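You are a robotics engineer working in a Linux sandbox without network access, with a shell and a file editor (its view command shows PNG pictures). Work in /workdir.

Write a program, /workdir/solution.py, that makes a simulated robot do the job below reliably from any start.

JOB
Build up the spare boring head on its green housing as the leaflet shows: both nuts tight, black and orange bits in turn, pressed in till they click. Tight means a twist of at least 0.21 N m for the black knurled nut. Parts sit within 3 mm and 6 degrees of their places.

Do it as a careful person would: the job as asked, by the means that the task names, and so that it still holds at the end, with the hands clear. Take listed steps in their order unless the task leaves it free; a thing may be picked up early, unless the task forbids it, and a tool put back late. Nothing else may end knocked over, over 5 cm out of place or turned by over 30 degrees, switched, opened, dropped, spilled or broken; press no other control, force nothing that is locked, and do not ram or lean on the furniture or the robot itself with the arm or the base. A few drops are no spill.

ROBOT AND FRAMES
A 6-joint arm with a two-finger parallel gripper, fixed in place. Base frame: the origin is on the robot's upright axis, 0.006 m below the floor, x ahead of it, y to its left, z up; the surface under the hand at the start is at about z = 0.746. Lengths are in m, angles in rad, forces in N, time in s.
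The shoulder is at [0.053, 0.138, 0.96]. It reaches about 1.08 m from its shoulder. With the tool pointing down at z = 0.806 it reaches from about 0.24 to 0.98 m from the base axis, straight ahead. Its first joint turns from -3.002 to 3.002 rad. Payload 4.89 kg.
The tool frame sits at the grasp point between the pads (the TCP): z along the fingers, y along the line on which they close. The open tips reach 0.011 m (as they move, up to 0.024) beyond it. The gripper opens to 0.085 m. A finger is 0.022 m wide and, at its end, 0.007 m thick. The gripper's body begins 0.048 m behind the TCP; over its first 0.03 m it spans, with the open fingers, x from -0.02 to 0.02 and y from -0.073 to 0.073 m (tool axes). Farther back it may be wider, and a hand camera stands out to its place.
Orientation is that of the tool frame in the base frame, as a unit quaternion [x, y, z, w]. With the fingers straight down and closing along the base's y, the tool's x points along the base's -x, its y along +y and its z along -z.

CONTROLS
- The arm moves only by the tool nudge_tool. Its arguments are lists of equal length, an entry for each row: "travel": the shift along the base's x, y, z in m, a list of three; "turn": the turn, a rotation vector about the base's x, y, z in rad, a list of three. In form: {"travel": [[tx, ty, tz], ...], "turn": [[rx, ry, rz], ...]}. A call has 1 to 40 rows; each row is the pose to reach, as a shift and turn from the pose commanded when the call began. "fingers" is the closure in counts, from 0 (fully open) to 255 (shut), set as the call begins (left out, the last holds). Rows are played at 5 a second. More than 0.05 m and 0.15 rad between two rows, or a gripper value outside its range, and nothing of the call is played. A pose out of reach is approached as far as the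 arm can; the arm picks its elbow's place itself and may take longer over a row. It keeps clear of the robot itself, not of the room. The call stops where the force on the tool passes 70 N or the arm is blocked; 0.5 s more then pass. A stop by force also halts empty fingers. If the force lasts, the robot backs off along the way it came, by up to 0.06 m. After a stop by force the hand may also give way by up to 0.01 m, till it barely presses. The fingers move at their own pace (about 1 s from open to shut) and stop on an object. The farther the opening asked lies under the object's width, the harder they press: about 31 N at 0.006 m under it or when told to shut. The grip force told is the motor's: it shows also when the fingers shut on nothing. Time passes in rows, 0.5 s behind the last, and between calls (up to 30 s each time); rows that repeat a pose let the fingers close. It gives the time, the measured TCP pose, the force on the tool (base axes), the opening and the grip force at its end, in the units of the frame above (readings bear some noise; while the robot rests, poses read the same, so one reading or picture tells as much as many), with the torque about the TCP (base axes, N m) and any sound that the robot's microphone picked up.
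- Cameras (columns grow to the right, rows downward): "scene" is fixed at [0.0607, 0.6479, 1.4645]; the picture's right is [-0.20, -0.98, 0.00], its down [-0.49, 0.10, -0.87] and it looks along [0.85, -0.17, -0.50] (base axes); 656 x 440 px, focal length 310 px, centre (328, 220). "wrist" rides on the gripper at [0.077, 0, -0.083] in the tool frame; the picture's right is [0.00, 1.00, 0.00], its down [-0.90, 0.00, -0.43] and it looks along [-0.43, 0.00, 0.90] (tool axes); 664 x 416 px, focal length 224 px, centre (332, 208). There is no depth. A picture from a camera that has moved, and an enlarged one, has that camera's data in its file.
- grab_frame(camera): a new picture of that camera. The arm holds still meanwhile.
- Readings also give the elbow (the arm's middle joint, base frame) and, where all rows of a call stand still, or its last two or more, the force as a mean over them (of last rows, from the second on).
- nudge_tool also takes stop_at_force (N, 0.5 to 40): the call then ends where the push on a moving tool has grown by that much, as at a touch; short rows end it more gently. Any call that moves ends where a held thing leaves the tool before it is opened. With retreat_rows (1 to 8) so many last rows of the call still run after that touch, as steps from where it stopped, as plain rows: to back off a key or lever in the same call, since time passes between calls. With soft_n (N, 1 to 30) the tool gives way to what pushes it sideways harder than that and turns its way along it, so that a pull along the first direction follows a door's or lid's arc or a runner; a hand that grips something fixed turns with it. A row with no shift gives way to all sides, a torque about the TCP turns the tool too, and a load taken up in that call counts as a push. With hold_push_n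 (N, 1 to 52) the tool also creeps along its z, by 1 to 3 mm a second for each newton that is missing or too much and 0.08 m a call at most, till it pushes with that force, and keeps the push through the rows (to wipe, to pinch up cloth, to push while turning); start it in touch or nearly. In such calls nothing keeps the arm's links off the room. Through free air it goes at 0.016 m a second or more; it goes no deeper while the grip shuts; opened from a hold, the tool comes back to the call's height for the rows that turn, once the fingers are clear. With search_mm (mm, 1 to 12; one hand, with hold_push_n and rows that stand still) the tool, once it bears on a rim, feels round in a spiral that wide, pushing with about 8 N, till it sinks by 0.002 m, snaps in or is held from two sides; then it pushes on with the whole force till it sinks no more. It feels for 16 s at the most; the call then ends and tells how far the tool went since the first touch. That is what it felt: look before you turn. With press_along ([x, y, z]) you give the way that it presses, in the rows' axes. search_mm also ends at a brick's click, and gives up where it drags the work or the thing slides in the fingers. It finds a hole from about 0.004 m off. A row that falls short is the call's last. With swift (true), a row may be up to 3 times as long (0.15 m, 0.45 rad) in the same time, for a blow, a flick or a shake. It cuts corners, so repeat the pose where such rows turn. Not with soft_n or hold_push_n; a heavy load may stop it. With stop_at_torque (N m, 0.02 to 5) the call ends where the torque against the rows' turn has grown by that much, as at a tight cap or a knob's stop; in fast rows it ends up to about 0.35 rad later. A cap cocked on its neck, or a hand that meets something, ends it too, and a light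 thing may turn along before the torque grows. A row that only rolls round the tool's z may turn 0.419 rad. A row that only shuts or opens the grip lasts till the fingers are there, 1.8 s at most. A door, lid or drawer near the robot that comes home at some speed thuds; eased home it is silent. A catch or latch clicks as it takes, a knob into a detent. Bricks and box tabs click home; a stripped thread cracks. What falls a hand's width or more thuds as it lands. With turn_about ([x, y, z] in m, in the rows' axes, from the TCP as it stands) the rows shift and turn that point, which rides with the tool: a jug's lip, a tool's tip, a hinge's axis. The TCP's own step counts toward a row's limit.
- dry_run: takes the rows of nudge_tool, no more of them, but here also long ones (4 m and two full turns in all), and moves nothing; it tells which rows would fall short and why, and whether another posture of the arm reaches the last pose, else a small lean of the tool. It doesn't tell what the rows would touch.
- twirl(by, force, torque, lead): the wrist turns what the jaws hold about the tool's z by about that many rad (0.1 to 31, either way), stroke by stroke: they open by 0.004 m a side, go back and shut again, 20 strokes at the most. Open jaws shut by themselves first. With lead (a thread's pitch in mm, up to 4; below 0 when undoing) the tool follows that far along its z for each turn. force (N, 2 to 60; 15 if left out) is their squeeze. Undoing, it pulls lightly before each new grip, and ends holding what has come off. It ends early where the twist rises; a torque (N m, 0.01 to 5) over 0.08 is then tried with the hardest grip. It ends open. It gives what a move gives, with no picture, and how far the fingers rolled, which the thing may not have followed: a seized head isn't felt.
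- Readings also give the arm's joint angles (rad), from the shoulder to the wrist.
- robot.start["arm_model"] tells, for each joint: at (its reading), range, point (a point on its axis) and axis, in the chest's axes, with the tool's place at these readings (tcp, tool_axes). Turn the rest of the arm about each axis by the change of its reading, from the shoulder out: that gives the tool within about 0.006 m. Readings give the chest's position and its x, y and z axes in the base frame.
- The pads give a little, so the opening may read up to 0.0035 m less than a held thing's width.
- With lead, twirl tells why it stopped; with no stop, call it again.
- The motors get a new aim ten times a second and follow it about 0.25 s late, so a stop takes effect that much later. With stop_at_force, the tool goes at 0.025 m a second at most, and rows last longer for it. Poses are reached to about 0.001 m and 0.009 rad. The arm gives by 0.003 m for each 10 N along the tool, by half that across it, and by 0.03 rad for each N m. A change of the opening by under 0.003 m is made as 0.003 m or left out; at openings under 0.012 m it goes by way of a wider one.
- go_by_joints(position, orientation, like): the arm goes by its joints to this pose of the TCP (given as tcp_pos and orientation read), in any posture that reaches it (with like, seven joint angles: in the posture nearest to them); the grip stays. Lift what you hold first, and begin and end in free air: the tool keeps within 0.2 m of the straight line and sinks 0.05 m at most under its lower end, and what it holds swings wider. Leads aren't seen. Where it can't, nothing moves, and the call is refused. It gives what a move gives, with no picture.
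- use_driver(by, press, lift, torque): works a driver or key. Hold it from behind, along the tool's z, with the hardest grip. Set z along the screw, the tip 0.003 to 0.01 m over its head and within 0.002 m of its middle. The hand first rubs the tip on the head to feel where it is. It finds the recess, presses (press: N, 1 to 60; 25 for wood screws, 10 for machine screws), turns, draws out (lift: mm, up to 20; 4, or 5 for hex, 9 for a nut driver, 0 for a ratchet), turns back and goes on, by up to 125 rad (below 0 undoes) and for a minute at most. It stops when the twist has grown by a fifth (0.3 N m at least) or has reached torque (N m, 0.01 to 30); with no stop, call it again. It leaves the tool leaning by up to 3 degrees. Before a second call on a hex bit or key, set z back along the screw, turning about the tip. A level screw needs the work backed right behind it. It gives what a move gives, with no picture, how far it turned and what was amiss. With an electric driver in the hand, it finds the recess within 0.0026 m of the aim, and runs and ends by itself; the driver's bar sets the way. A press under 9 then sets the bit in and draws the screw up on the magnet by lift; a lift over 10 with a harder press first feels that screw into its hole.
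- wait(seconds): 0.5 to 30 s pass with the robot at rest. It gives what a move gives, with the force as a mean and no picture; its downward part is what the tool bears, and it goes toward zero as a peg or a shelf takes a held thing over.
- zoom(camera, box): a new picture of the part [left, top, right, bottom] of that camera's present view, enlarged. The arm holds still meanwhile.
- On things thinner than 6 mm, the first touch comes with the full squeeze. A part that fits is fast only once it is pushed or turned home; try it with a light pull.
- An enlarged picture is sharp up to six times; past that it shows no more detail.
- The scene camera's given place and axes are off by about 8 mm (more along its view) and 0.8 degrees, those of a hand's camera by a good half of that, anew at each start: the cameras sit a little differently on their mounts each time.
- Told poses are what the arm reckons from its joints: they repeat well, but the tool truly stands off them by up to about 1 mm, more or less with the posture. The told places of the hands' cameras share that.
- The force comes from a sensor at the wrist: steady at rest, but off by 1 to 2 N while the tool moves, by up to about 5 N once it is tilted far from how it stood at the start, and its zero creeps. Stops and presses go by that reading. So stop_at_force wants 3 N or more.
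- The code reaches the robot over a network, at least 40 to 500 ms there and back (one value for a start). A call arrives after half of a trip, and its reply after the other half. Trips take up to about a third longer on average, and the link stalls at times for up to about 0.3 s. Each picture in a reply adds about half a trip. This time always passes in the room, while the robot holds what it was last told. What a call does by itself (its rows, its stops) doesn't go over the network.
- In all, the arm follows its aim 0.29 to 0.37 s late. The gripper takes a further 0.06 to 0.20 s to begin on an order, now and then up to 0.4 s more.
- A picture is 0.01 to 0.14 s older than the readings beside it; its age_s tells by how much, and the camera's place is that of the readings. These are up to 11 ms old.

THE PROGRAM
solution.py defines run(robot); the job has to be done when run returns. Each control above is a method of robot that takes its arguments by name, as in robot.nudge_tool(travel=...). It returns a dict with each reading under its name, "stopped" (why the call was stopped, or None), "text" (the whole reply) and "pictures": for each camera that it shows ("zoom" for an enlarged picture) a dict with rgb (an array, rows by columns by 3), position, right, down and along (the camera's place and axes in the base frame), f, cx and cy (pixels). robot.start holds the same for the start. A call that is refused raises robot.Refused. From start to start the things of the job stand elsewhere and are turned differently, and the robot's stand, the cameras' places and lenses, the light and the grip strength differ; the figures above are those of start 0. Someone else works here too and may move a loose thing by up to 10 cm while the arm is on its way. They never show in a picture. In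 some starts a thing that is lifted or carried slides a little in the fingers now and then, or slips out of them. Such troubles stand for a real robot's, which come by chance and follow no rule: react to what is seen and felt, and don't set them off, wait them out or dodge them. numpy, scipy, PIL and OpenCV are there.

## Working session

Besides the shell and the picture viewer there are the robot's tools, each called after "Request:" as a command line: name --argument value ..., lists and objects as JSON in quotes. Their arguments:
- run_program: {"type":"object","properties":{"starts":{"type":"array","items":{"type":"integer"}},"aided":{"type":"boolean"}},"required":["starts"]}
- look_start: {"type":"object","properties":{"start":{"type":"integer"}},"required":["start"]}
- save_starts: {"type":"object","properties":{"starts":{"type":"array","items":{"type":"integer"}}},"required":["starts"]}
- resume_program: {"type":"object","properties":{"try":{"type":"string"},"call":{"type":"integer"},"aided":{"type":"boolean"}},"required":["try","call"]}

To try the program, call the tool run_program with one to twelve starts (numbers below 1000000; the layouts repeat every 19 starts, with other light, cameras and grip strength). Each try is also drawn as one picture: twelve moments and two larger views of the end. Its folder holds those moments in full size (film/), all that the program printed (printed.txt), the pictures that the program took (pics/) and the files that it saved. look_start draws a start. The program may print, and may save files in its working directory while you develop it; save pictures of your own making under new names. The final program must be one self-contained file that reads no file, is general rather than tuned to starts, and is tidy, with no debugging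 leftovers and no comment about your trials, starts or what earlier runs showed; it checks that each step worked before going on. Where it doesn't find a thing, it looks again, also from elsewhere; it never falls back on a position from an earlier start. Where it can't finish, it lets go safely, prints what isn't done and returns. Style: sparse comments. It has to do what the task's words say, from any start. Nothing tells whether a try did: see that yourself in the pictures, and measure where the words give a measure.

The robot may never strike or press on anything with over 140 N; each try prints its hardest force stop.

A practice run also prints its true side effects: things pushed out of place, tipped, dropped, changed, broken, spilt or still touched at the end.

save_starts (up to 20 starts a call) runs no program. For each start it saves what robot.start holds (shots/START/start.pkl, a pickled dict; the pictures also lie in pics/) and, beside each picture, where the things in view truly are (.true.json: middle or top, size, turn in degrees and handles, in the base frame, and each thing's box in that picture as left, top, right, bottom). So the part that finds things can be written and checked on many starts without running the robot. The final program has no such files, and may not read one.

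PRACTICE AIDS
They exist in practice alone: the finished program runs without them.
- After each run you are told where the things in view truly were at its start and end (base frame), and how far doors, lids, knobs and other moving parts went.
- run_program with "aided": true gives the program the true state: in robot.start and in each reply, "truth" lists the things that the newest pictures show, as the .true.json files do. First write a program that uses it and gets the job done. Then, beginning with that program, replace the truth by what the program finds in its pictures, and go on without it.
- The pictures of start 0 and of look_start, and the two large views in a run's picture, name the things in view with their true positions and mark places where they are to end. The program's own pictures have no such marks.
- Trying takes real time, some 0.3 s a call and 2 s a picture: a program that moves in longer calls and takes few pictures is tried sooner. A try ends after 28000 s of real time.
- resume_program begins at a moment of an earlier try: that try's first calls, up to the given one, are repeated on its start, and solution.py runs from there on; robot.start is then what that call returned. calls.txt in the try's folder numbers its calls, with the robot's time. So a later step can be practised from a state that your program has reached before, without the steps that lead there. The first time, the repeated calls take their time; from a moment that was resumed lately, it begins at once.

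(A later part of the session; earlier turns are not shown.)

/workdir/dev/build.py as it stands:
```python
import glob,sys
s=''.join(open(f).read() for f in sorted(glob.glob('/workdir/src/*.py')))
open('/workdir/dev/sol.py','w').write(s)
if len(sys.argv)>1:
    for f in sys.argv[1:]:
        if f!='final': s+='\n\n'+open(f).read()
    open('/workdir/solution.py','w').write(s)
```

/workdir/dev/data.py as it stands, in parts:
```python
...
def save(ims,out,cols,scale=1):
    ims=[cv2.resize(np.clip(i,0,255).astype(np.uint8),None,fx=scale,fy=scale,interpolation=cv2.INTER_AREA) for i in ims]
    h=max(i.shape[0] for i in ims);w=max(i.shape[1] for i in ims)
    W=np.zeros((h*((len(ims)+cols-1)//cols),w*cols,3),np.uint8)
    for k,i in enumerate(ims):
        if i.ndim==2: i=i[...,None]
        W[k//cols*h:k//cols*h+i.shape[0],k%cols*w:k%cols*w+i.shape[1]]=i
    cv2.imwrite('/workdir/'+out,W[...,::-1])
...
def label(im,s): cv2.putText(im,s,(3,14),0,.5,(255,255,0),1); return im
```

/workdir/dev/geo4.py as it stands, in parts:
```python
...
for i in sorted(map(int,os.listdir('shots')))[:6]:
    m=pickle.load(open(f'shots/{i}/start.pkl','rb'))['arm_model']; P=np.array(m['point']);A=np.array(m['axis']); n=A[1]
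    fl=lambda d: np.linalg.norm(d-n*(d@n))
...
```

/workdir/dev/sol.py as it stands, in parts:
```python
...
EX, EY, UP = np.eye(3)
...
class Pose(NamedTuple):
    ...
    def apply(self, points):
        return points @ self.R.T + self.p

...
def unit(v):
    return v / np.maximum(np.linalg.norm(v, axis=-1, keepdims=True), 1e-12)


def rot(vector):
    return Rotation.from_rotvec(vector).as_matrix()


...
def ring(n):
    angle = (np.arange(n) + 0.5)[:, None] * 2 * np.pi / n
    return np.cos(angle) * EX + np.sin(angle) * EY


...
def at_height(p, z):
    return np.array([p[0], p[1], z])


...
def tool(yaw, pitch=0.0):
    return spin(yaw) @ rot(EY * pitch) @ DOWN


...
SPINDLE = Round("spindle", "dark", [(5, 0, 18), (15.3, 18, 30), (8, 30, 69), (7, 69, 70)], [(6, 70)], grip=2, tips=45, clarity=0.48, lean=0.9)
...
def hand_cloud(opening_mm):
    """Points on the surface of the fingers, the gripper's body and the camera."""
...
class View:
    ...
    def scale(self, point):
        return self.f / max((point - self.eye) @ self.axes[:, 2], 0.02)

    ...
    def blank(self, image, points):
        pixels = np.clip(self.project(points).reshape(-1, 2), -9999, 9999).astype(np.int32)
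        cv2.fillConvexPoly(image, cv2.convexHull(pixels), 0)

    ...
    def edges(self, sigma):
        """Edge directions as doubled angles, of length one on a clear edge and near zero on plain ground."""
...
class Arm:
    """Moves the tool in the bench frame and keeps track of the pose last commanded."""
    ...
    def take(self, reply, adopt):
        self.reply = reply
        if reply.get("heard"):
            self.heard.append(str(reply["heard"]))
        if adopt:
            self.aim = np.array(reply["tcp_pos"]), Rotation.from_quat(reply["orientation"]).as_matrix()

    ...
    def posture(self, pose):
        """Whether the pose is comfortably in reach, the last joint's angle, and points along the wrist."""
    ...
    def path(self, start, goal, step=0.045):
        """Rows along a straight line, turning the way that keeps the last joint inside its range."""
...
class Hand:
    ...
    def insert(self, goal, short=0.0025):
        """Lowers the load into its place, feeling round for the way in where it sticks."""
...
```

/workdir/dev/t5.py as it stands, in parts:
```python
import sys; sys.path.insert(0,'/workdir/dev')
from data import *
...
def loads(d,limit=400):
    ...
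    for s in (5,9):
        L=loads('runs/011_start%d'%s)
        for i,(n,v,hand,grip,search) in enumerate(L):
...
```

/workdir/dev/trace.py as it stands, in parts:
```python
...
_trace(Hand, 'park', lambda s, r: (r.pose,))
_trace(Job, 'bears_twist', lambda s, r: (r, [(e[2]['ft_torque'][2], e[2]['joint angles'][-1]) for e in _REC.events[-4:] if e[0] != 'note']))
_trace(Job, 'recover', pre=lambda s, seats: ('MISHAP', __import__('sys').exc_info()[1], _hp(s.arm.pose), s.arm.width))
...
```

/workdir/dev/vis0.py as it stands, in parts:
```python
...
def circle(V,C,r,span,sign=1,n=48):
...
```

View /workdir/runs/011_start9/film.png

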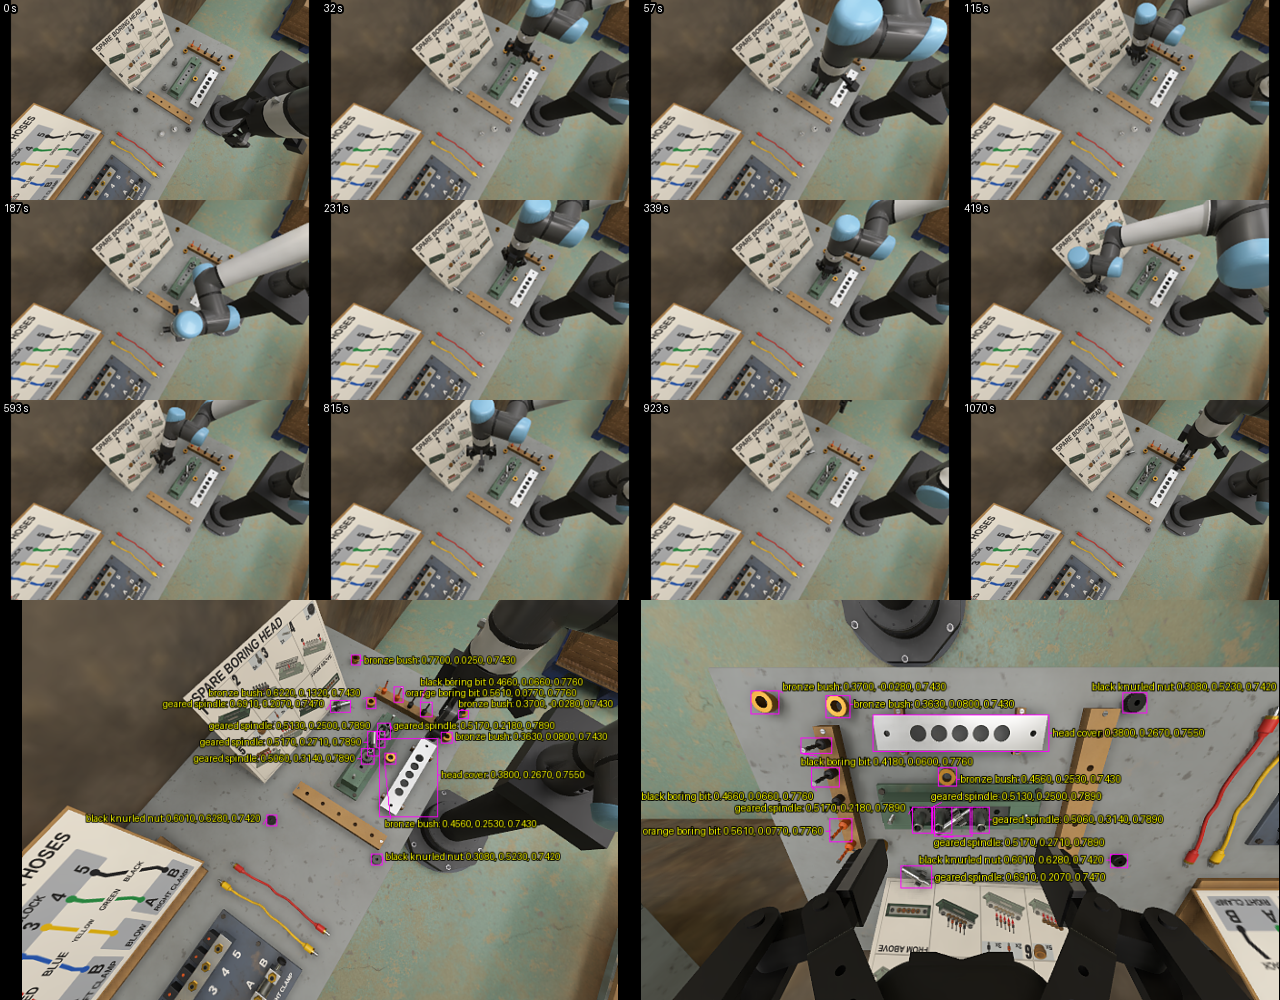

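```bash
cd /workdir && cat > dev/t6.py <<'E'
import sys; sys.path.insert(0,'/workdir/dev')
from t5 import *
ims=[]
for s in (9,2,5):
    L=loads('runs/011_start%d'%s,10**9 if s!=5 else 1500)
    for i,(n,v,hand,grip,search) in enumerate(L):
        if not search: ref=(n,v,hand,grip); continue
        n0,v0,h0,g0=ref
        k=v.f/v0.f
        M=np.array([[k,0,v.centre[0]-k*v0.centre[0]],[0,k,v.centre[1]-k*v0.centre[1]]])
        e1=cv2.warpAffine(v.edges(1.4),M,(664,416),flags=cv2.WARP_INVERSE_MAP|cv2.INTER_LINEAR); e0=v0.edges(1.4)
        m=np.ones((416,664),np.float32)
        for r,lo,hi in SPINDLE.stack: v0.blank(m,(h0@g0).apply(ring(16)*(r+.0005)+np.array([[lo*UP],[hi*UP]])))
        m=(1-m)*v0.free
        P=60
        c=cv2.matchTemplate(np.pad(e1,((P,P),(8,8),(0,0))),e0*m[...,None],cv2.TM_CCORR)/((e0**2).sum(2)*m).sum()
        i0,j0=np.unravel_index(c.argmax(),c.shape)
        sc=v0.scale((h0@g0).apply(SPINDLE.middle))/1000
        print(s,n0,n,'shift mm',round((i0-P)/sc,2),round((j0-8)/sc,2),'peak %.2f zero %.2f'%(c.max(),c[P-3:P+4].max()), 'lean %.0f'%np.degrees(np.pi-g0.tilt))
        if abs(i0-P)/sc>.6:
            w=cv2.warpAffine(v.rgb,M,(664,416),flags=cv2.WARP_INVERSE_MAP|cv2.INTER_LINEAR)
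            ims+=[label(v0.rgb[:,132:532].copy(),'%d:%d'%(s,n0)),label(w[:,132:532].copy(),'%d:%d'%(s,n))]
        v.edge_maps={}
if ims: save(ims[:12],'a.png',4,.8)
E
python3 dev/t6.py | awk '{printf "%s | ", $0; if(NR%2==0) print ""}'
```

```text
9 100 107 shift mm 0.0 0.0 peak 0.70 zero 0.70 lean 0 | 9 100 111 shift mm 0.0 0.0 peak 0.70 zero 0.70 lean 0 | 
9 136 143 shift mm 0.0 0.0 peak 0.59 zero 0.59 lean 0 | 9 165 172 shift mm 0.0 0.0 peak 0.68 zero 0.68 lean 0 | 
9 165 176 shift mm 0.0 0.0 peak 0.69 zero 0.69 lean 0 | 9 165 180 shift mm 0.0 0.0 peak 0.63 zero 0.63 lean 0 | 
9 209 216 shift mm 0.0 0.0 peak 0.55 zero 0.55 lean 0 | 9 262 269 shift mm 0.0 0.0 peak 0.71 zero 0.71 lean 75 | 
9 300 307 shift mm -0.48 -0.24 peak 0.67 zero 0.67 lean 75 | 2 88 95 shift mm 0.0 0.0 peak 0.64 zero 0.64 lean 0 | 
2 88 99 shift mm 0.0 0.0 peak 0.64 zero 0.64 lean 0 | 2 88 106 shift mm 0.0 0.0 peak 0.53 zero 0.53 lean 0 | 
2 88 113 shift mm 0.0 0.0 peak 0.65 zero 0.65 lean 0 | 2 183 190 shift mm 0.0 0.0 peak 0.67 zero 0.67 lean 98 | 
2 183 194 shift mm 0.0 0.0 peak 0.65 zero 0.65 lean 98 | 2 224 231 shift mm 0.0 0.0 peak 0.64 zero 0.64 lean 75 | 
2 261 268 shift mm 0.0 0.0 peak 0.76 zero 0.76 lean 82 | 2 261 272 shift mm 0.0 0.0 peak 0.76 zero 0.76 lean 82 | 
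2 345 352 shift mm 0.0 0.0 peak 0.65 zero 0.65 lean 0 | 2 345 359 shift mm -4.82 0.0 peak 0.45 zero 0.04 lean 0 | 
2 345 363 shift mm -5.06 0.0 peak 0.43 zero 0.05 lean 0 | 2 345 367 shift mm -4.82 0.0 peak 0.45 zero 0.06 lean 0 | 
2 345 374 shift mm -6.75 0.0 peak 0.42 zero 0.06 lean 0 | 2 345 378 shift mm -6.75 0.0 peak 0.40 zero 0.08 lean 0 | 
2 414 421 shift mm 0.0 0.0 peak 0.65 zero 0.65 lean 0 | 2 414 428 shift mm 0.0 0.0 peak 0.58 zero 0.58 lean 0 | 
2 414 435 shift mm 0.0 0.0 peak 0.52 zero 0.52 lean 0 | 2 414 439 shift mm 0.0 0.0 peak 0.49 zero 0.49 lean 0 | 
2 468 475 shift mm 0.0 0.0 peak 0.58 zero 0.58 lean 30 | 2 468 483 shift mm 0.0 -0.72 peak 0.42 zero 0.42 lean 30 | 
2 468 490 shift mm -0.24 0.24 peak 0.34 zero 0.34 lean 30 | 2 468 494 shift mm -0.24 0.0 peak 0.39 zero 0.39 lean 30 | 
2 468 516 shift mm 1.93 -0.24 peak 0.47 zero 0.36 lean 30 | 2 468 520 shift mm 2.17 -0.24 peak 0.47 zero 0.34 lean 30 | 
2 610 617 shift mm 0.0 0.0 peak 0.54 zero 0.54 lean 22 | 2 610 625 shift mm 0.0 0.0 peak 0.45 zero 0.45 lean 22 | 
2 610 632 shift mm 0.0 0.24 peak 0.55 zero 0.55 lean 22 | 2 610 639 shift mm 0.0 0.24 peak 0.54 zero 0.54 lean 22 | 
2 659 667 shift mm 0.0 0.0 peak 0.60 zero 0.60 lean 37 | 2 659 671 shift mm 0.0 0.0 peak 0.59 zero 0.59 lean 37 | 
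2 700 707 shift mm 0.0 0.0 peak 0.77 zero 0.77 lean 97 | 2 745 753 shift mm 0.0 0.0 peak 0.62 zero 0.62 lean 75 | 
2 745 757 shift mm 0.0 0.0 peak 0.62 zero 0.62 lean 75 | 2 789 796 shift mm 0.0 0.0 peak 0.74 zero 0.74 lean 75 | 
2 789 800 shift mm 0.0 0.0 peak 0.76 zero 0.76 lean 75 | 2 830 837 shift mm 0.0 0.0 peak 0.77 zero 0.77 lean 75 | 
2 867 874 shift mm 0.0 0.0 peak 0.81 zero 0.81 lean 83 | 2 867 878 shift mm 0.0 0.0 peak 0.83 zero 0.83 lean 83 | 
2 913 920 shift mm 0.0 0.0 peak 0.76 zero 0.76 lean 75 | 2 950 957 shift mm 0.0 0.0 peak 0.78 zero 0.78 lean 75 | 
2 987 994 shift mm 0.0 0.0 peak 0.74 zero 0.74 lean 75 | 2 1024 1031 shift mm -1.69 -0.24 peak 0.54 zero 0.43 lean 75 | 
2 1024 1035 shift mm -1.45 0.0 peak 0.52 zero 0.41 lean 75 | 2 1066 1073 shift mm 0.0 0.0 peak 0.74 zero 0.74 lean 75 | 
2 1066 1080 shift mm 0.0 0.0 peak 0.61 zero 0.61 lean 75 | 2 1116 1123 shift mm 0.0 0.0 peak 0.62 zero 0.62 lean 37 | 
2 1116 1130 shift mm 0.96 0.0 peak 0.55 zero 0.53 lean 37 | 2 1116 1134 shift mm 0.96 0.0 peak 0.55 zero 0.53 lean 37 | 
5 88 95 shift mm 0.0 0.0 peak 0.64 zero 0.64 lean 0 | 5 88 99 shift mm 0.0 0.0 peak 0.65 zero 0.65 lean 0 | 
5 125 132 shift mm 0.0 0.0 peak 0.57 zero 0.57 lean 0 | 5 125 139 shift mm 0.0 0.0 peak 0.45 zero 0.45 lean 0 | 
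5 125 143 shift mm 0.0 0.0 peak 0.51 zero 0.51 lean 0 | 5 169 176 shift mm 0.0 0.0 peak 0.62 zero 0.62 lean 1 | 
5 169 180 shift mm -0.24 0.0 peak 0.60 zero 0.60 lean 1 | 5 169 184 shift mm 0.0 0.0 peak 0.53 zero 0.53 lean 1 | 
5 169 188 shift mm 0.0 0.0 peak 0.52 zero 0.52 lean 1 | 5 254 261 shift mm 0.0 0.0 peak 0.58 zero 0.58 lean 0 | 
5 254 268 shift mm 0.0 0.0 peak 0.53 zero 0.53 lean 0 | 5 254 272 shift mm 0.0 0.0 peak 0.51 zero 0.51 lean 0 | 
5 298 305 shift mm 0.0 -0.24 peak 0.62 zero 0.62 lean 0 | 5 298 312 shift mm -0.24 0.0 peak 0.57 zero 0.57 lean 0 | 
5 298 319 shift mm -0.24 0.0 peak 0.50 zero 0.50 lean 0 | 5 298 326 shift mm -0.24 0.24 peak 0.38 zero 0.38 lean 0 | 
5 298 333 shift mm 0.0 0.0 peak 0.48 zero 0.48 lean 0 | 5 298 337 shift mm 0.0 0.0 peak 0.50 zero 0.50 lean 0 | 
5 469 476 shift mm 0.0 0.24 peak 0.71 zero 0.71 lean 127 | 5 469 480 shift mm 0.0 0.24 peak 0.71 zero 0.71 lean 127 | 
5 469 484 shift mm 0.0 0.24 peak 0.71 zero 0.71 lean 127 | 5 567 574 shift mm 0.0 0.0 peak 0.68 zero 0.68 lean 82 | 
5 567 578 shift mm 0.0 0.0 peak 0.69 zero 0.69 lean 82 | 5 656 663 shift mm 0.0 0.0 peak 0.69 zero 0.69 lean 83 | 
5 741 748 shift mm 0.0 0.0 peak 0.68 zero 0.68 lean 83 | 5 741 752 shift mm 0.0 0.0 peak 0.69 zero 0.69 lean 83 | 
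5 839 846 shift mm 0.0 0.0 peak 0.78 zero 0.78 lean 75 | 5 926 933 shift mm 0.0 0.0 peak 0.77 zero 0.77 lean 75 | 
5 926 937 shift mm 0.0 0.0 peak 0.75 zero 0.75 lean 75 | 5 1016 1023 shift mm 0.0 0.0 peak 0.80 zero 0.80 lean 75 | 
5 1016 1027 shift mm 0.0 0.0 peak 0.79 zero 0.79 lean 75 | 5 1110 1117 shift mm 0.0 0.0 peak 0.79 zero 0.79 lean 75 | 
5 1110 1121 shift mm 0.0 0.0 peak 0.77 zero 0.77 lean 75 | 5 1200 1207 shift mm 0.0 0.0 peak 0.66 zero 0.66 lean 82 | 
5 1295 1302 shift mm 0.0 0.0 peak 0.80 zero 0.80 lean 75 | 5 1295 1306 shift mm 0.0 0.0 peak 0.75 zero 0.75 lean 75 | 
5 1392 1399 shift mm 0.0 0.0 peak 0.66 zero 0.66 lean 83 | 5 1392 1403 shift mm 0.0 0.0 peak 0.67 zero 0.67 lean 83 | 
```

```bash
cd /workdir && sed -i 's/if abs(i0-P)\/sc>.6:/if s==2 and n in (359,374,483,516,1031,1130):/; s/for s in (9,2,5)/for s in (2,)/' dev/t6.py && python3 dev/t6.py >/dev/null; grep -E "^\[(34[0-9]|3[5-9][0-9]|40[0-9]|46[0-9]|4[7-9][0-9]|5[0-3][0-9]) " runs/011_start2/dbg.txt | cut -c1-220
```

```text
[345 513s] sight_load 0.21 moved [-0.8  0.6  1.4] 1.5 
[345 513s] take 0.9 ([-143.8  104.8    0. ] ax [0. 0. 1.]) ([-143.8  104.8   69.3] yaw -150 slant 0) clear 30.0 w 0.0147 grip ([-0.6  0.  69.3] ax [ 0.  0. -1.]) seen ([-0.6  0.6 70.7] ax [-0.026  0.    -1.   ])
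[352 521s] sight_load 0.28 moved [ 3.7 -0.6  3.1] 9.0 SLID
[359 527s] sight_load 0.85 moved [-3.  -0.3  2.6] -8.1 SLID
[363 532s] sight_load 0.37 moved [ 6.2  0.2 -2.2] 6.5 SLID
[367 536s] sight_load 0.13 moved [ 2.7 -0.1 -7.3] -4.5 SLID
[367 536s] bring None None
[374 544s] sight_load 0.5 moved [-0.2  0.3  2.1] -1.7 SLID
[378 548s] sight_load 0.06 moved [ 0.4 -0.3  8.2] 10.5 
[380 551s] bring ([-221.6  -24.3   72.8] yaw -150 slant 1) [-0.2  0.3 23.9]
[382 554s] lower 6 [-0.3  0.6 21.2] [ 0.1 -0.1  0.6]
[383 561s] STOPPED stopped in row 2: it sank and bears again, or is held from two sides; the commanded pose is now the measured one
[386 565s] lower 6 [2.2 2.3 2.8] [ 0.5 -0.3  0.6]
[387 571s] STOPPED stopped in row 2: it sank and bears again, or is held from two sides; the commanded pose is now the measured one
[390 575s] lower 6 [4.4 1.4 3.2] [ 0.   0.1 -0.2]
[394 596s] lower 6 [4.2 0.5 2.3] [-0.3  2.5 -0.9]
[396 599s] lower 4 [ 4.2  0.3 10.4] [-0.5  1.6 -0.5]
[398 602s] park ([-211.9  -18.2    7.4] ax [ 0.017 -0.024  1.   ])
[398 602s] > pick spindle ([-211.9  -18.2    7.4] ax [ 0.017 -0.024  1.   ])
[468 728s] sight_load 0.11 moved [-0.1  0.1 -0.6] -1.4 
[468 728s] take 1.05 ([-263.8  172.6    0. ] ax [0. 0. 1.]) ([-262.6  166.    71.6] yaw 100 slant 30) clear 30.0 w 0.016 grip ([30.5 -0.  65.4] ax [-0.5    0.    -0.866]) seen ([29.8  0.1 65.1] ax [-0.479  0.    -0.878])
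[475 737s] sight_load 0.48 moved [ 2.6  0.1 -6.7] 10.3 SLID
[483 752s] sight_load 0.72 moved [5.6 0.  4.2] 6.3 SLID
[490 759s] sight_load 0.16 moved [-7.7 -0.2  3.3] -11.0 SLID
[494 763s] sight_load 0.05 moved [0.8 0.1 3.6] 9.8 
[495 765s] bring ([-10.   -2.6  92. ] yaw 15 slant 36) [-0.1  0.2 23.7]
[497 768s] lower 6 [-0.1  0.5 16.3] [-0.3  0.2  1. ]
[501 789s] lower 6 [ 1.7  0.1 16.3] [-1.6 -0.3  1.2]
[505 811s] lower 6 [ 5.8 -1.2 15.1] [-3.7  1.4  0.1]
[509 832s] lower 6 [11.3 -3.6 14.2] [-5.8  1.2  0.2]
[509 832s] > recover MISHAP the spindle didn't go in ([  1.2  -6.2 106.2] yaw 11 slant 35) 0.0147
[516 840s] sight_load 0.83 moved [ 0.8  0.4 -5.5] 4.6 SLID
[520 844s] sight_load 0.08 moved [ 0.4  0.1 -0.1] -0.2 
[526 851s] bring ([-221.5  -26.9   72.4] yaw 45 slant 40) [ 2.3 -1.2 24.2]
[528 854s] lower 6 [ 2.5 -1.2 17.7] [ 0.1  0.2 -0.1]
[532 875s] lower 6 [ 1.1 -2.3 14.7] [-0.1 -0.2 -1.7]
[533 884s] STOPPED stopped in row 2: it sank and bears again, or is held from two sides; the commanded pose is now the measured one
[536 888s] lower 6 [ 5.4 -2.3  1.7] [-0.1 -0.1 -1.9]
[538 891s] lower 4 [ 5.2 -2.7  8.1] [2.2 0.9 0.5]
```

View /workdir/a.png

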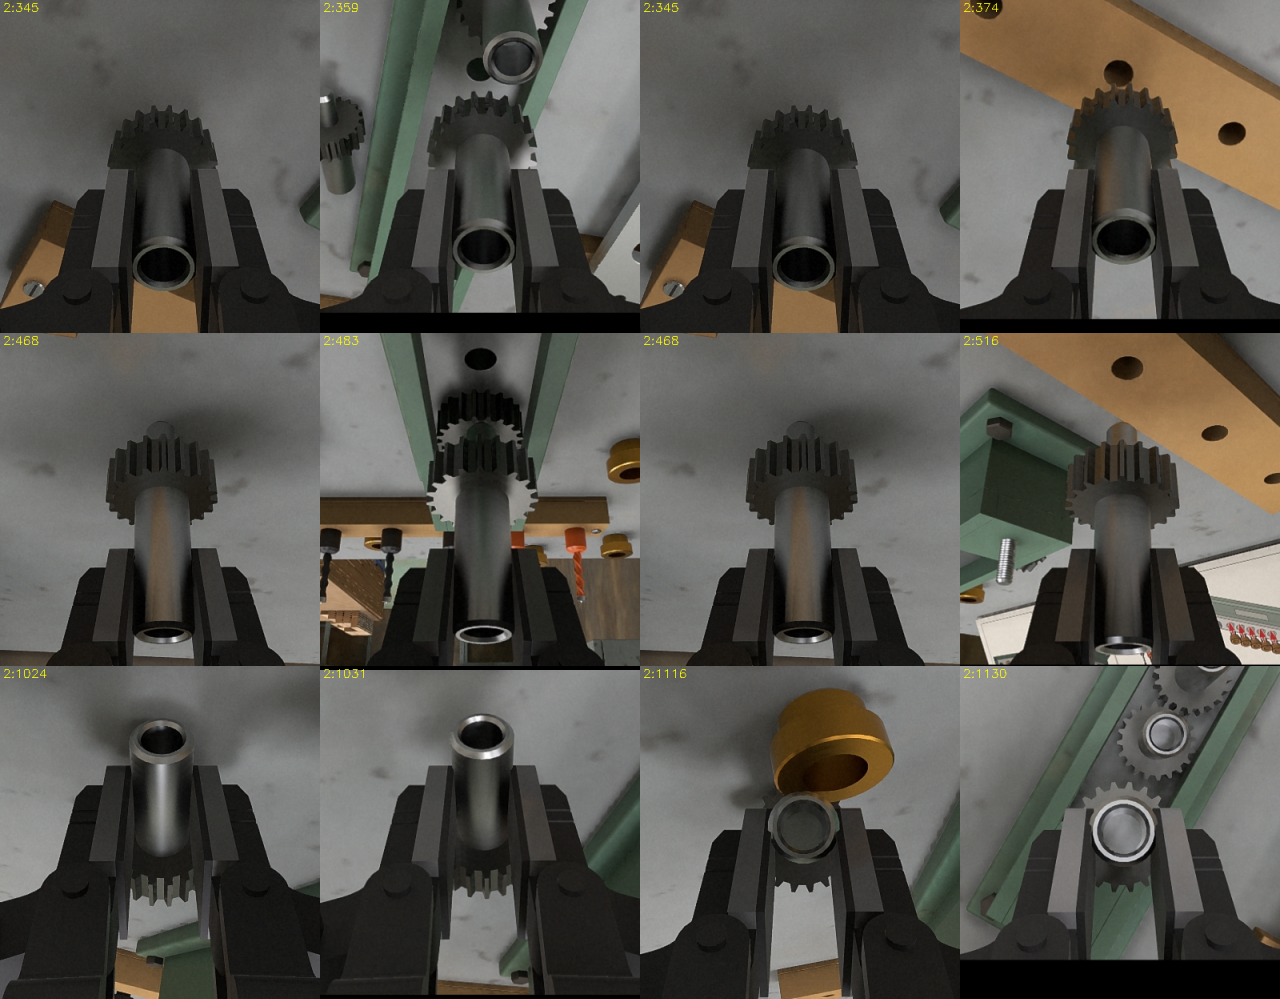

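```bash
cd /workdir && cat > dev/t7.py <<'E'
import sys; sys.path.insert(0,'/workdir/dev')
from data import *
import re,collections
for s in (12,9,2,5):
    ev=pickle.load(open('runs/011_start%d/events.pkl'%s,'rb'))
    n=-1;C=collections.Counter();shown=0
    for e in ev:
        if e[0]=='note': continue
        n+=1
        if e[0]!='dry_run' and 'tcp_pos' in e[2]: p=np.array(e[2]['tcp_pos']);R=Rotation.from_quat(e[2]['orientation']).as_matrix();q=e[2]['joint angles']
        if e[0]=='dry_run':
            t=e[2]['text']; k=re.sub(r'[-\d.]+','#',t); k=' '.join(sorted(set(re.findall(r'#: ([a-z\' ,]+)',k))))[:150]; C[k]+=1
            if 'short' in t and (C[k] in (1,30,200) ):
                g=p+e[1]['travel'][-1]; Rg=rot(e[1]['turn'][-1])@R
                print(s,n,len(e[1]['travel']),'from',p,'to',g.round(3),'z',Rg[:,2].round(2),'x',Rg[:,0].round(2),q,'\n   ',t[:900])
    print(s,C)
print(ev[0][2]['arm_model'])
E
python3 dev/t7.py
```

```text
12 116 9 from [-0.0522  0.4017  0.8765] to [0.157 0.25  0.854] z [ 0. -0. -1.] x [ 0.68 -0.73  0.  ] [1.459, 0.012, 0.0, 2.3, 2.279, 1.477, -1.89] 
    would fall short: row 7, 8, 9 (row 7: the arm would meet the robot's body; short by 0.028 m and 0.105 rad; no clear posture reaches the last pose from here; it does with the tool turned by [-0.192, -0.175, 0.0] rad about the base axes)
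12 160 15 from [0.1013 0.4101 1.0008] to [-0.083  0.286  0.876] z [ 0.22  0.11 -0.97] x [-0.86 -0.45 -0.25] [1.14, -0.187, 0.0, 2.108, 1.925, 1.571, -0.485] 
    would fall short: row 3, 4, 5, 6, 7, 8, 9, 10, 11, 12, 13, 14, 15 (row 3: the arm would meet the robot's body; short by 0.008 m and 0.052 rad; no clear posture reaches the last pose from here; it does with the tool turned by [-0.227, -0.122, -0.07] rad about the base axes)
12 338 15 from [-0.0803  0.3223  0.8726] to [-0.067  0.294  0.877] z [-0.08 -0.06 -0.99] x [ 0.77  0.63 -0.1 ] [1.639, -0.044, 0.0, 2.327, 2.094, 1.637, -0.337] 
    would fall short: row 13, 14, 15 (row 13: the arm would meet the robot's body; short by 0.029 m and 0.122 rad; no clear posture reaches the last pose from here; it does with the tool turned by [0.209, 0.157, -0.035] rad about the base axes)
12 766 27 from [-0.0384  0.2759  0.8613] to [-0.056  0.439  0.886] z [ 0.09  0.03 -1.  ] x [-0.94 -0.32 -0.1 ] [1.162, -0.264, 0.0, 2.548, 1.995, 1.295, -2.402] 
    would fall short: row 27 (row 27: joint 6 at its end (1 is at the shoulder); short by 0.002 m and 2.129 rad; another posture of the arm reaches the last pose)
12 Counter({"the arm would meet the robot's body": 572, '': 84, 'joint ': 16})
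9 450 25 from [0.4729 0.2784 0.8806] to [0.304 0.081 0.871] z [ 0.03 -0.09 -1.  ] x [-0.37  0.93 -0.1 ] [0.272, 0.188, 0.0, 2.086, 2.251, 1.475, -1.82] 
    would fall short: row 24, 25 (row 24: joint 6 at its end (1 is at the shoulder); short by 0.005 m and 2.339 rad; another posture of the arm reaches the last pose)
9 479 32 from [0.4729 0.2784 0.8806] to [0.311 0.064 0.87 ] z [-0.02  0.05 -1.  ] x [-0.37  0.93  0.05] [0.272, 0.188, 0.0, 2.086, 2.251, 1.475, -1.82] 
    would fall short: row 27, 28, 29, 30, 31, 32 (row 27: joint 6 at its end (1 is at the shoulder); short by 0.007 m and 2.443 rad; another posture of the arm reaches the last pose)
9 Counter({'': 120, 'joint ': 48})
2 Counter({'': 187})
5 382 25 from [0.6188 0.424  0.8979] to [0.603 0.293 0.919] z [ 0.05 -0.09 -0.99] x [-0.53  0.84 -0.1 ] [0.422, 0.586, 0.0, 1.445, 2.021, 1.471, -1.726] 
    would fall short: row 25 (row 25: joint 6 at its end (1 is at the shoulder); short by 0.004 m and 1.937 rad; another posture of the arm reaches the last pose)
5 411 30 from [0.6188 0.424  0.8979] to [0.613 0.278 0.918] z [-0.03  0.04 -1.  ] x [-0.53  0.85  0.05] [0.422, 0.586, 0.0, 1.445, 2.021, 1.471, -1.726] 
    would fall short: row 27, 28, 29, 30 (row 27: joint 6 at its end (1 is at the shoulder); short by 0.004 m and 1.99 rad; another posture of the arm reaches the last pose)
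5 770 28 from [0.6609 0.5153 0.8537] to [0.639 0.527 0.879] z [ 0.07 -0.07 -1.  ] x [-0.72  0.69 -0.1 ] [0.504, 0.867, 0.0, 1.051, 1.845, 1.459, -2.175] 
    would fall short: row 26, 27, 28 (row 26: joint 6 at its end (1 is at the shoulder); short by 0.003 m and 2.182 rad; another posture of the arm reaches the last pose)
5 Counter({'joint ': 2400, '': 304})
{'at': [0.01396, -0.01396, 0.0, 1.67185, 1.65736, 1.57062, 0.01484], 'range': [[-2.96706, 2.96706], [-1.65806, 1.95477], [0.0, 0.0], [0.03491, 2.86234], [-1.15192, 4.76475], [-2.96706, 2.96706], [-3.05433, 3.05433]], 'point': [[0.06, 0.0, 0.0], [0.0581, 0.138, 0.0], [0.0581, 0.138, 0.0], [0.054, 0.0069, 0.425], [0.4444, 0.0124, 0.3909], [0.4427, 0.1394, 0.3909], [0.5426, 0.1408, 0.2908]], 'axis': [[0.0, 0.0, 1.0], [-0.014, 0.9999, 0.0], [0.0, 0.0, 0.0], [-0.014, 0.9999, 0.0], [0.014, -0.9999, 0.0], [-0.9999, -0.014, 0.0005], [-0.0005, 0.0001, -1.0]], 'slides': [False, False, False, False, False, False, False], 'tcp': [0.5425, 0.1408, 0.1488], 'tool_axes': [[-1.0, 0.0008, 0.0005], [0.0008, 1.0, 0.0001], [-0.0005, 0.0001, -1.0]]}
```

```bash
cd /workdir && cat > dev/exp3.py <<'E'
def run(robot):
    import pickle
    arm = Arm(robot)
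    rng = np.random.default_rng(int(robot.start['tcp_pos'][0] * 1e4))
    out = []
    while len(out) < 350:
        a, r = rng.uniform(-0.5, 1.9), rng.uniform(0.22, 0.62)
        sl, d = rng.uniform(0, 1.3) * (rng.random() < .75), rng.uniform(0, 6.28)
        pose = Pose(np.array([r * np.cos(a), r * np.sin(a), rng.uniform(0.77, 0.93)]), rot(sl * np.array([np.cos(d), np.sin(d), 0])) @ tool(rng.uniform(-3.14, 3.14)))
        if not arm.posture(pose)[0]: continue
        poses = arm.path(arm.pose, pose)
        poses = [poses[i] for i in np.unique(np.linspace(0, len(poses) - 1, 12).round().astype(int))]
        rows = arm.rows(poses)
        T = np.array(rows['turn'])
        for k in range(1, len(T)):
            o = T[k] - 2 * np.pi * unit(T[k])
            if np.linalg.norm(o - T[k - 1]) < np.linalg.norm(T[k] - T[k - 1]): T[k] = o
        rows['turn'] = T.tolist()
        try: t = robot.dry_run(**rows)['text']
        except robot.Refused as e: t = 'REF ' + str(e)
        out.append(([tuple(p) for p in poses], t))
    pickle.dump((robot.start['chest position'], out), open('dry.pkl', 'wb'))
E
python3 dev/build.py dev/exp3.py
```

```text
(no output)
```

Request:
run_program --starts '[12,0,1]'

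```text
start 12: the program ran to its end; ended at 201 s after 350 calls; force stops 0; side effects: none; picture: runs/012_start12/film.png
truly, at the start (base frame, m): geared spindle middle [0.174, 0.621, 0.776], turned 153.0 degrees; geared spindle middle [0.087, 0.304, 0.776], turned -157.0 degrees; geared spindle middle [0.439, 0.482, 0.776], turned 120.0 degrees; geared spindle middle [0.156, 0.25, 0.776], turned -119.0 degrees; geared spindle middle [0.548, 0.58, 0.776], turned 170.0 degrees; head cover middle [0.467, 0.304, 0.762], turned 3.0 degrees; bronze bush middle [0.685, 0.608, 0.75], turned 121.0 degrees; bronze bush middle [0.664, 0.261, 0.75], turned -11.0 degrees; bronze bush middle [0.561, 0.239, 0.75], turned -170.0 degrees; bronze bush middle [0.801, 0.552, 0.75], turned -111.0 degrees; bronze bush middle [0.55, 0.525, 0.75], turned -39.0 degrees; black knurled nut middle [0.117, 0.533, 0.749], turned 62.0 degrees; black knurled nut middle [0.436, 0.543, 0.749], turned -10.0 degrees; black boring bit middle [0.676, 0.33, 0.783], turned 3.0 degrees; orange boring bit middle [0.668, 0.473, 0.783], turned 3.0 degrees; black boring bit middle [0.674, 0.378, 0.783], turned 3.0 degrees
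truly, at the end (base frame, m): geared spindle middle [0.174, 0.621, 0.776], turned 153.0 degrees; geared spindle middle [0.087, 0.304, 0.776], turned -157.0 degrees; geared spindle middle [0.439, 0.482, 0.776], turned 120.0 degrees; geared spindle middle [0.156, 0.25, 0.776], turned -119.0 degrees; geared spindle middle [0.548, 0.58, 0.776], turned 170.0 degrees; head cover middle [0.467, 0.304, 0.762], turned 3.0 degrees; bronze bush middle [0.685, 0.608, 0.75], turned 121.0 degrees; bronze bush middle [0.664, 0.261, 0.75], turned -11.0 degrees; bronze bush middle [0.561, 0.239, 0.75], turned -170.0 degrees; bronze bush middle [0.801, 0.552, 0.75], turned -111.0 degrees; bronze bush middle [0.55, 0.525, 0.75], turned -39.0 degrees; black knurled nut middle [0.117, 0.533, 0.749], turned 62.0 degrees; black knurled nut middle [0.436, 0.543, 0.749], turned -10.0 degrees; black boring bit middle [0.676, 0.33, 0.783], turned 3.0 degrees; orange boring bit middle [0.668, 0.473, 0.783], turned 3.0 degrees; black boring bit middle [0.674, 0.378, 0.783], turned 3.0 degrees

start 0: the program ran to its end; ended at 27 s after 350 calls; force stops 0; side effects: none; picture: runs/012_start0/film.png
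truly, at the start (base frame, m): geared spindle middle [0.768, 0.612, 0.781], turned -112.0 degrees; geared spindle middle [0.777, 0.353, 0.781], turned -75.0 degrees; geared spindle middle [0.627, 0.448, 0.781], turned -87.0 degrees; geared spindle middle [0.782, 0.689, 0.781], turned -92.0 degrees; geared spindle middle [0.684, 0.579, 0.781], turned 43.0 degrees; head cover middle [0.543, 0.33, 0.767], turned -92.0 degrees; bronze bush middle [0.819, 0.07, 0.755], turned 64.0 degrees; bronze bush middle [0.478, 0.298, 0.755], turned -97.0 degrees; bronze bush middle [0.65, 0.027, 0.755], turned 51.0 degrees; bronze bush middle [0.605, 0.26, 0.755], turned 92.0 degrees; bronze bush middle [0.769, 0.179, 0.755], turned -158.0 degrees; black knurled nut middle [0.583, 0.717, 0.754], turned 152.0 degrees; black knurled nut middle [0.781, 0.472, 0.754], turned -73.0 degrees; black boring bit middle [0.549, 0.12, 0.788], turned -92.0 degrees; orange boring bit middle [0.693, 0.114, 0.788], turned -92.0 degrees; black boring bit middle [0.597, 0.118, 0.788], turned -92.0 degrees
truly, at the end (base frame, m): geared spindle middle [0.768, 0.612, 0.781], turned -112.0 degrees; geared spindle middle [0.777, 0.353, 0.781], turned -75.0 degrees; geared spindle middle [0.627, 0.448, 0.781], turned -87.0 degrees; geared spindle middle [0.782, 0.689, 0.781], turned -92.0 degrees; geared spindle middle [0.684, 0.579, 0.781], turned 43.0 degrees; head cover middle [0.543, 0.33, 0.767], turned -92.0 degrees; bronze bush middle [0.819, 0.07, 0.755], turned 64.0 degrees; bronze bush middle [0.478, 0.298, 0.755], turned -97.0 degrees; bronze bush middle [0.65, 0.027, 0.755], turned 51.0 degrees; bronze bush middle [0.605, 0.26, 0.755], turned 92.0 degrees; bronze bush middle [0.769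, 0.179, 0.755], turned -158.0 degrees; black knurled nut middle [0.583, 0.717, 0.754], turned 152.0 degrees; black knurled nut middle [0.781, 0.472, 0.754], turned -73.0 degrees; black boring bit middle [0.549, 0.12, 0.788], turned -92.0 degrees; orange boring bit middle [0.693, 0.114, 0.788], turned -92.0 degrees; black boring bit middle [0.597, 0.118, 0.788], turned -92.0 degrees

start 1: the program ran to its end; ended at 18 s after 350 calls; force stops 0; side effects: none; picture: runs/012_start1/film.png
truly, at the start (base frame, m): geared spindle middle [0.621, 0.449, 0.783], turned -81.0 degrees; geared spindle middle [0.813, 0.541, 0.783], turned 16.0 degrees; geared spindle middle [0.647, 0.723, 0.783], turned -128.0 degrees; geared spindle middle [0.723, 0.757, 0.783], turned 130.0 degrees; geared spindle middle [0.538, 0.758, 0.783], turned 74.0 degrees; head cover middle [0.566, 0.429, 0.769], turned -86.0 degrees; bronze bush middle [0.817, 0.307, 0.757], turned -153.0 degrees; bronze bush middle [0.647, 0.39, 0.758], turned -166.0 degrees; bronze bush middle [0.651, 0.307, 0.757], turned 50.0 degrees; bronze bush middle [0.792, 0.133, 0.757], turned 171.0 degrees; bronze bush middle [0.777, 0.373, 0.757], turned -79.0 degrees; black knurled nut middle [0.491, 0.586, 0.757], turned -175.0 degrees; black knurled nut middle [0.817, 0.437, 0.757], turned -167.0 degrees; black boring bit middle [0.596, 0.221, 0.79], turned -86.0 degrees; orange boring bit middle [0.74, 0.232, 0.79], turned -86.0 degrees; black boring bit middle [0.644, 0.224, 0.79], turned -86.0 degrees
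truly, at the end (base frame, m): geared spindle middle [0.621, 0.449, 0.783], turned -81.0 degrees; geared spindle middle [0.813, 0.541, 0.783], turned 16.0 degrees; geared spindle middle [0.647, 0.723, 0.783], turned -128.0 degrees; geared spindle middle [0.723, 0.757, 0.783], turned 130.0 degrees; geared spindle middle [0.538, 0.758, 0.783], turned 74.0 degrees; head cover middle [0.566, 0.429, 0.769], turned -86.0 degrees; bronze bush middle [0.817, 0.307, 0.757], turned -153.0 degrees; bronze bush middle [0.647, 0.39, 0.758], turned -166.0 degrees; bronze bush middle [0.651, 0.307, 0.757], turned 50.0 degrees; bronze bush middle [0.792, 0.133, 0.757], turned 171.0 degrees; bronze bush middle [0.777, 0.373, 0.757], turned -79.0 degrees; black knurled nut middle [0.491, 0.586, 0.757], turned -175.0 degrees; black knurled nut middle [0.817, 0.437, 0.757], turned -167.0 degrees; black boring bit middle [0.596, 0.221, 0.79], turned -86.0 degrees; orange boring bit middle [0.74, 0.232, 0.79], turned -86.0 degrees; black boring bit middle [0.644, 0.224, 0.79], turned -86.0 degrees
```

```bash
cd /workdir && cat > dev/t8.py <<'E'
import sys; sys.path.insert(0,'/workdir/dev')
from data import *
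import re,collections
X=[];C=collections.Counter()
class R: start=None
for s in (12,0,1):
    chest,out=pickle.load(open('runs/012_start%d/dry.pkl'%s,'rb')); print(chest)
    a=Arm.__new__(Arm); a.frame=np.zeros(4); a.reply={'chest position':np.array(chest)}
    for poses,t in out:
        why=re.findall(r'row \d+: ([^;]+);',t); C[why[0] if why else t[:40]]+=1
        m=re.search(r'short: row ([\d, ]+)',t); bad=[int(x)-1 for x in m.group(1).split(',') if x.strip()] if m else []
        for k,p in enumerate(poses):
            if bad and k>bad[0]: break
            p=Pose(*p); f,roll,pts=a.posture(p)
            if k in bad and 'body' not in why[0]:
                print(why[0][:40],f,round(roll,2),p.p.round(2),p.R[:,2].round(2),k,len(poses)); continue
            cl=p.apply(hand_cloud(85))
            X.append([k in bad,np.hypot(*cl[:,:2].T).min(),np.hypot(*pts[:,:2].T).min(),np.hypot(*(pts[0]-a.shoulder)[:2]),np.linalg.norm(pts[-1]-a.shoulder),np.hypot(*pts[2,:2]),np.hypot(*pts[-1,:2]),np.arctan2(p.p[1],p.p[0]),*p.p,*p.R[:,2]])
print(C); X=np.array(X); np.save('dev/body.npy',X)
b=X[:,0]>0; print(b.sum(),len(b))
for j,n in enumerate(['hand r','wrist pts r','wrist pan r','forearm d','knuckle r','forearm r'],1):
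    print(n,'bad',np.percentile(X[b,j],[0,10,50,90,100]).round(3),'ok',np.percentile(X[~b,j],[0,.5,2,5,10]).round(3))
im=np.full((800,1600,3),255,np.uint8)
for x in sorted(X.tolist()):
    c=(255,0,0) if x[0] else (0,160,0)
    cv2.circle(im,(int(x[1]*1600),int(800-x[6]*1600)),2,c,-1); cv2.circle(im,(800+int(x[1]*1600),int(800-x[3]*1600)),2,c,-1)
save([im],'a.png',1,.8)
E
python3 dev/t8.py | tail -40
```

```text
[0.0002, -0.0, 0.96]
[0.0, 0.0, 0.96]
joint 4 at its end (1 is at the shoulder True 1.51 [ 0.46 -0.12  0.87] [ 0.67 -0.69 -0.27] 11 12
[-0.0001, -0.0001, 0.9598]
Counter({'every row is in reach': 878, "the arm would meet the robot's body": 171, 'joint 4 at its end (1 is at the shoulder)': 1})
171 10994
hand r bad [0.139 0.179 0.248 0.308 0.35 ] ok [0.145 0.193 0.232 0.261 0.289]
wrist pts r bad [0.023 0.136 0.213 0.273 0.339] ok [0.073 0.16  0.203 0.232 0.264]
wrist pan r bad [0.146 0.227 0.293 0.351 0.401] ok [0.174 0.244 0.277 0.305 0.333]
forearm d bad [0.121 0.183 0.27  0.387 0.43 ] ok [0.158 0.183 0.213 0.246 0.282]
knuckle r bad [0.122 0.174 0.235 0.296 0.364] ok [0.136 0.208 0.24  0.264 0.291]
forearm r bad [0.023 0.138 0.215 0.274 0.339] ok [0.073 0.16  0.203 0.233 0.264]
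```

View /workdir/a.png

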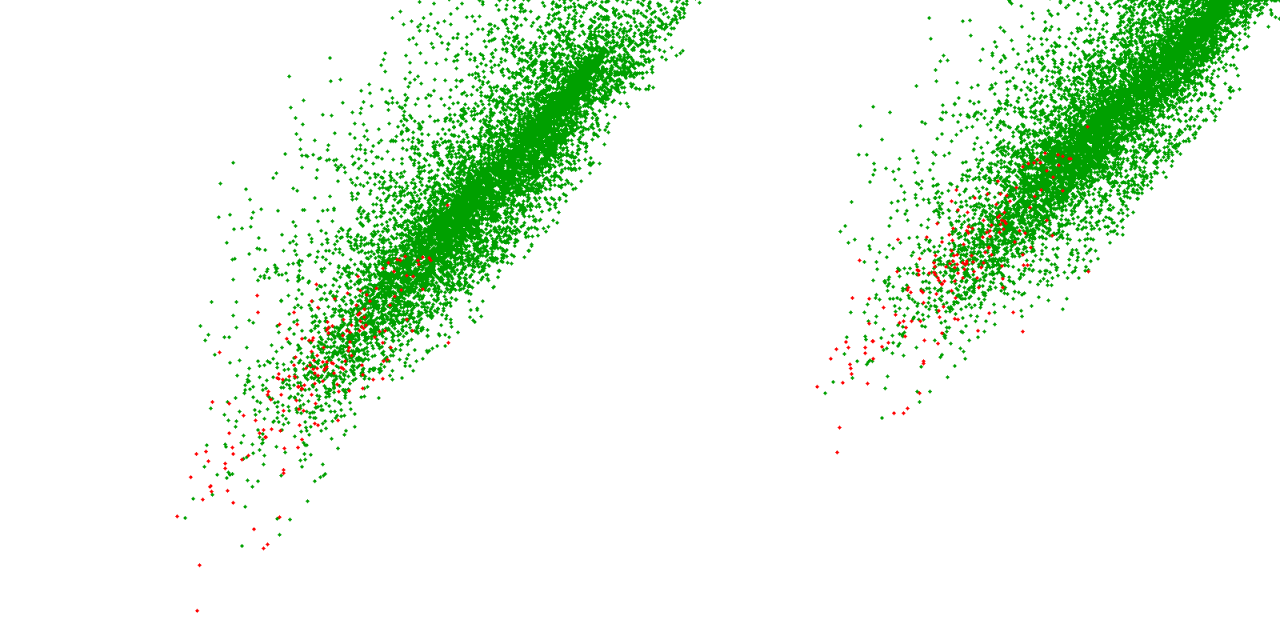

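```bash
cd /workdir && cat > dev/t8.py <<'E'
import sys; sys.path.insert(0,'/workdir/dev')
from data import *
import re,collections
X=[];Y=[]
def seg(P,a,b):
    t=np.clip((P-a)@(b-a)/((b-a)@(b-a)),0,1); return np.linalg.norm(P-a-t[...,None]*(b-a),axis=-1).min()
for s in (12,0,1):
    chest,out=pickle.load(open('runs/012_start%d/dry.pkl'%s,'rb'))
    a=Arm.__new__(Arm); a.frame=np.zeros(4); a.reply={'chest position':np.array(chest)}
    for poses,t in out:
        m=re.search(r'short: row ([\d, ]+)',t); bad=[int(x)-1 for x in m.group(1).split(',') if x.strip()] if m else []
        for k,p in enumerate(poses):
            if bad and k>bad[0]: break
            p=Pose(*p); f,roll,pts=a.posture(p)
            if k in bad and 'body' not in t or not f or np.hypot(*p.p[:2])>.62: continue
            sh=a.shoulder; side=unit(pts[2]-pts[4]); d=pts[4]-sh; L=np.linalg.norm(d)
            ang=np.arccos((L*L+.425**2-.392**2)/(2*L*.425)); el=sh+rot(-side*ang)@unit(d)*.425
            A={'cam':p.apply(np.array([[.08,0,-.095]])),'body':p.apply(np.array([[0,0,-.05],[0,0,-.1],[0,0,-.15]])),'tips':p.apply(np.array([[0,.06,0],[0,-.06,0]])),'wrist':pts[:1],'knuckle':pts[2:3],'fore':pts[4:],'cloud':p.apply(hand_cloud(85))}
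            B={'upper':(sh+.138*side,el+.138*side),'shoulder':(sh,sh+.2*side),'pan':(sh-UP*.16,sh+UP*.06),'ped':(at_height(sh*0,0),at_height(sh*0,.8)),'ped2':(at_height(sh,0),at_height(sh,.8)),'col':(at_height(sh,0),at_height(sh,2))}
            F={i+'-'+j:seg(A[i],*B[j]) for i in A for j in B}
            F.update({i+'-forearm':seg(A[i],el,pts[4]) for i in ('cam','body','tips','cloud')})
            F['cam-w1']=seg(A['cam'],pts[2],pts[4])
            X.append(list(F.values())); Y.append(k in bad)
X=np.array(X);Y=np.array(Y);N=list(F)
print(Y.sum(),len(Y))
for it in range(5):
    best=[]
    for j,n in enumerate(N):
        o=np.argsort(X[:,j]); g=np.cumsum(np.where(Y[o],1,-.5)); k=g.argmax(); best.append((g[k],n,round(X[o[k],j],3),Y[o[:k+1]].sum(),(~Y[o[:k+1]]).sum(),j))
    best.sort(reverse=True); print([(b[1],float(b[2]),int(b[3]),int(b[4])) for b in best[:3]])
    keep=X[:,best[0][-1]]>best[0][2]+.0005; X,Y=X[keep],Y[keep]; print('left',Y.sum())
E
python3 dev/t8.py | tail -40
```

```text
158 10974
[('cloud-upper', 0.094, 16, 9), ('wrist-pan', 0.259, 16, 15), ('knuckle-pan', 0.189, 11, 5)]
left 142
[('knuckle-pan', 0.184, 5, 2), ('fore-pan', 0.126, 5, 2), ('wrist-upper', 0.123, 1, 0)]
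left 137
[('wrist-upper', 0.123, 1, 0), ('wrist-col', 0.201, 1, 0), ('tips-forearm', 0.141, 1, 0)]
left 136
[('wrist-col', 0.201, 1, 0), ('tips-forearm', 0.141, 1, 0), ('body-forearm', 0.118, 1, 1)]
left 135
[('tips-forearm', 0.141, 1, 0), ('body-forearm', 0.118, 1, 1), ('knuckle-ped2', 0.226, 1, 2)]
left 134
```

```bash
cd /workdir && cat >> dev/t8.py <<'E'
E
sed -i 's/X.append(list(F.values())); Y.append(k in bad)/X.append(list(F.values())); Y.append(k in bad); Z.append((k in bad,[A["cam"][0],p.p,pts[0],pts[2],pts[4],el],A["cloud"],pts))/; s/^X=\[\];Y=\[\]/X=[];Y=[];Z=[]/' dev/t8.py; cat >> dev/t8.py <<'E'
ims=[]
for row in (0,1):
  for j,n in enumerate(['cam','tcp','wrist','knuckle']):
    im=np.full((440,400,3),255,np.uint8)
    for b,P,_,_ in sorted(Z,key=first):
        x,y,z=P[j]
        cv2.circle(im,(int(100+x*550),int(330-y*550)) if row==0 else (int(np.hypot(x,y)*700),int(440-(z-.7)*650)),2 if b else 1,(255,0,0) if b else (0,160,0),-1)
    cv2.putText(im,n,(5,20),0,.7,(0,0,0),2); cv2.circle(im,(100,330),4,(0,0,255),-1); ims.append(im)
save(ims,'a.png',4)
pickle.dump([(b,np.array(P),c.astype(np.float32)[::3],pts) for b,P,c,pts in Z],open('dev/body.pkl','wb'))
E
python3 dev/t8.py >/dev/null
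```

```text
(no output)
```

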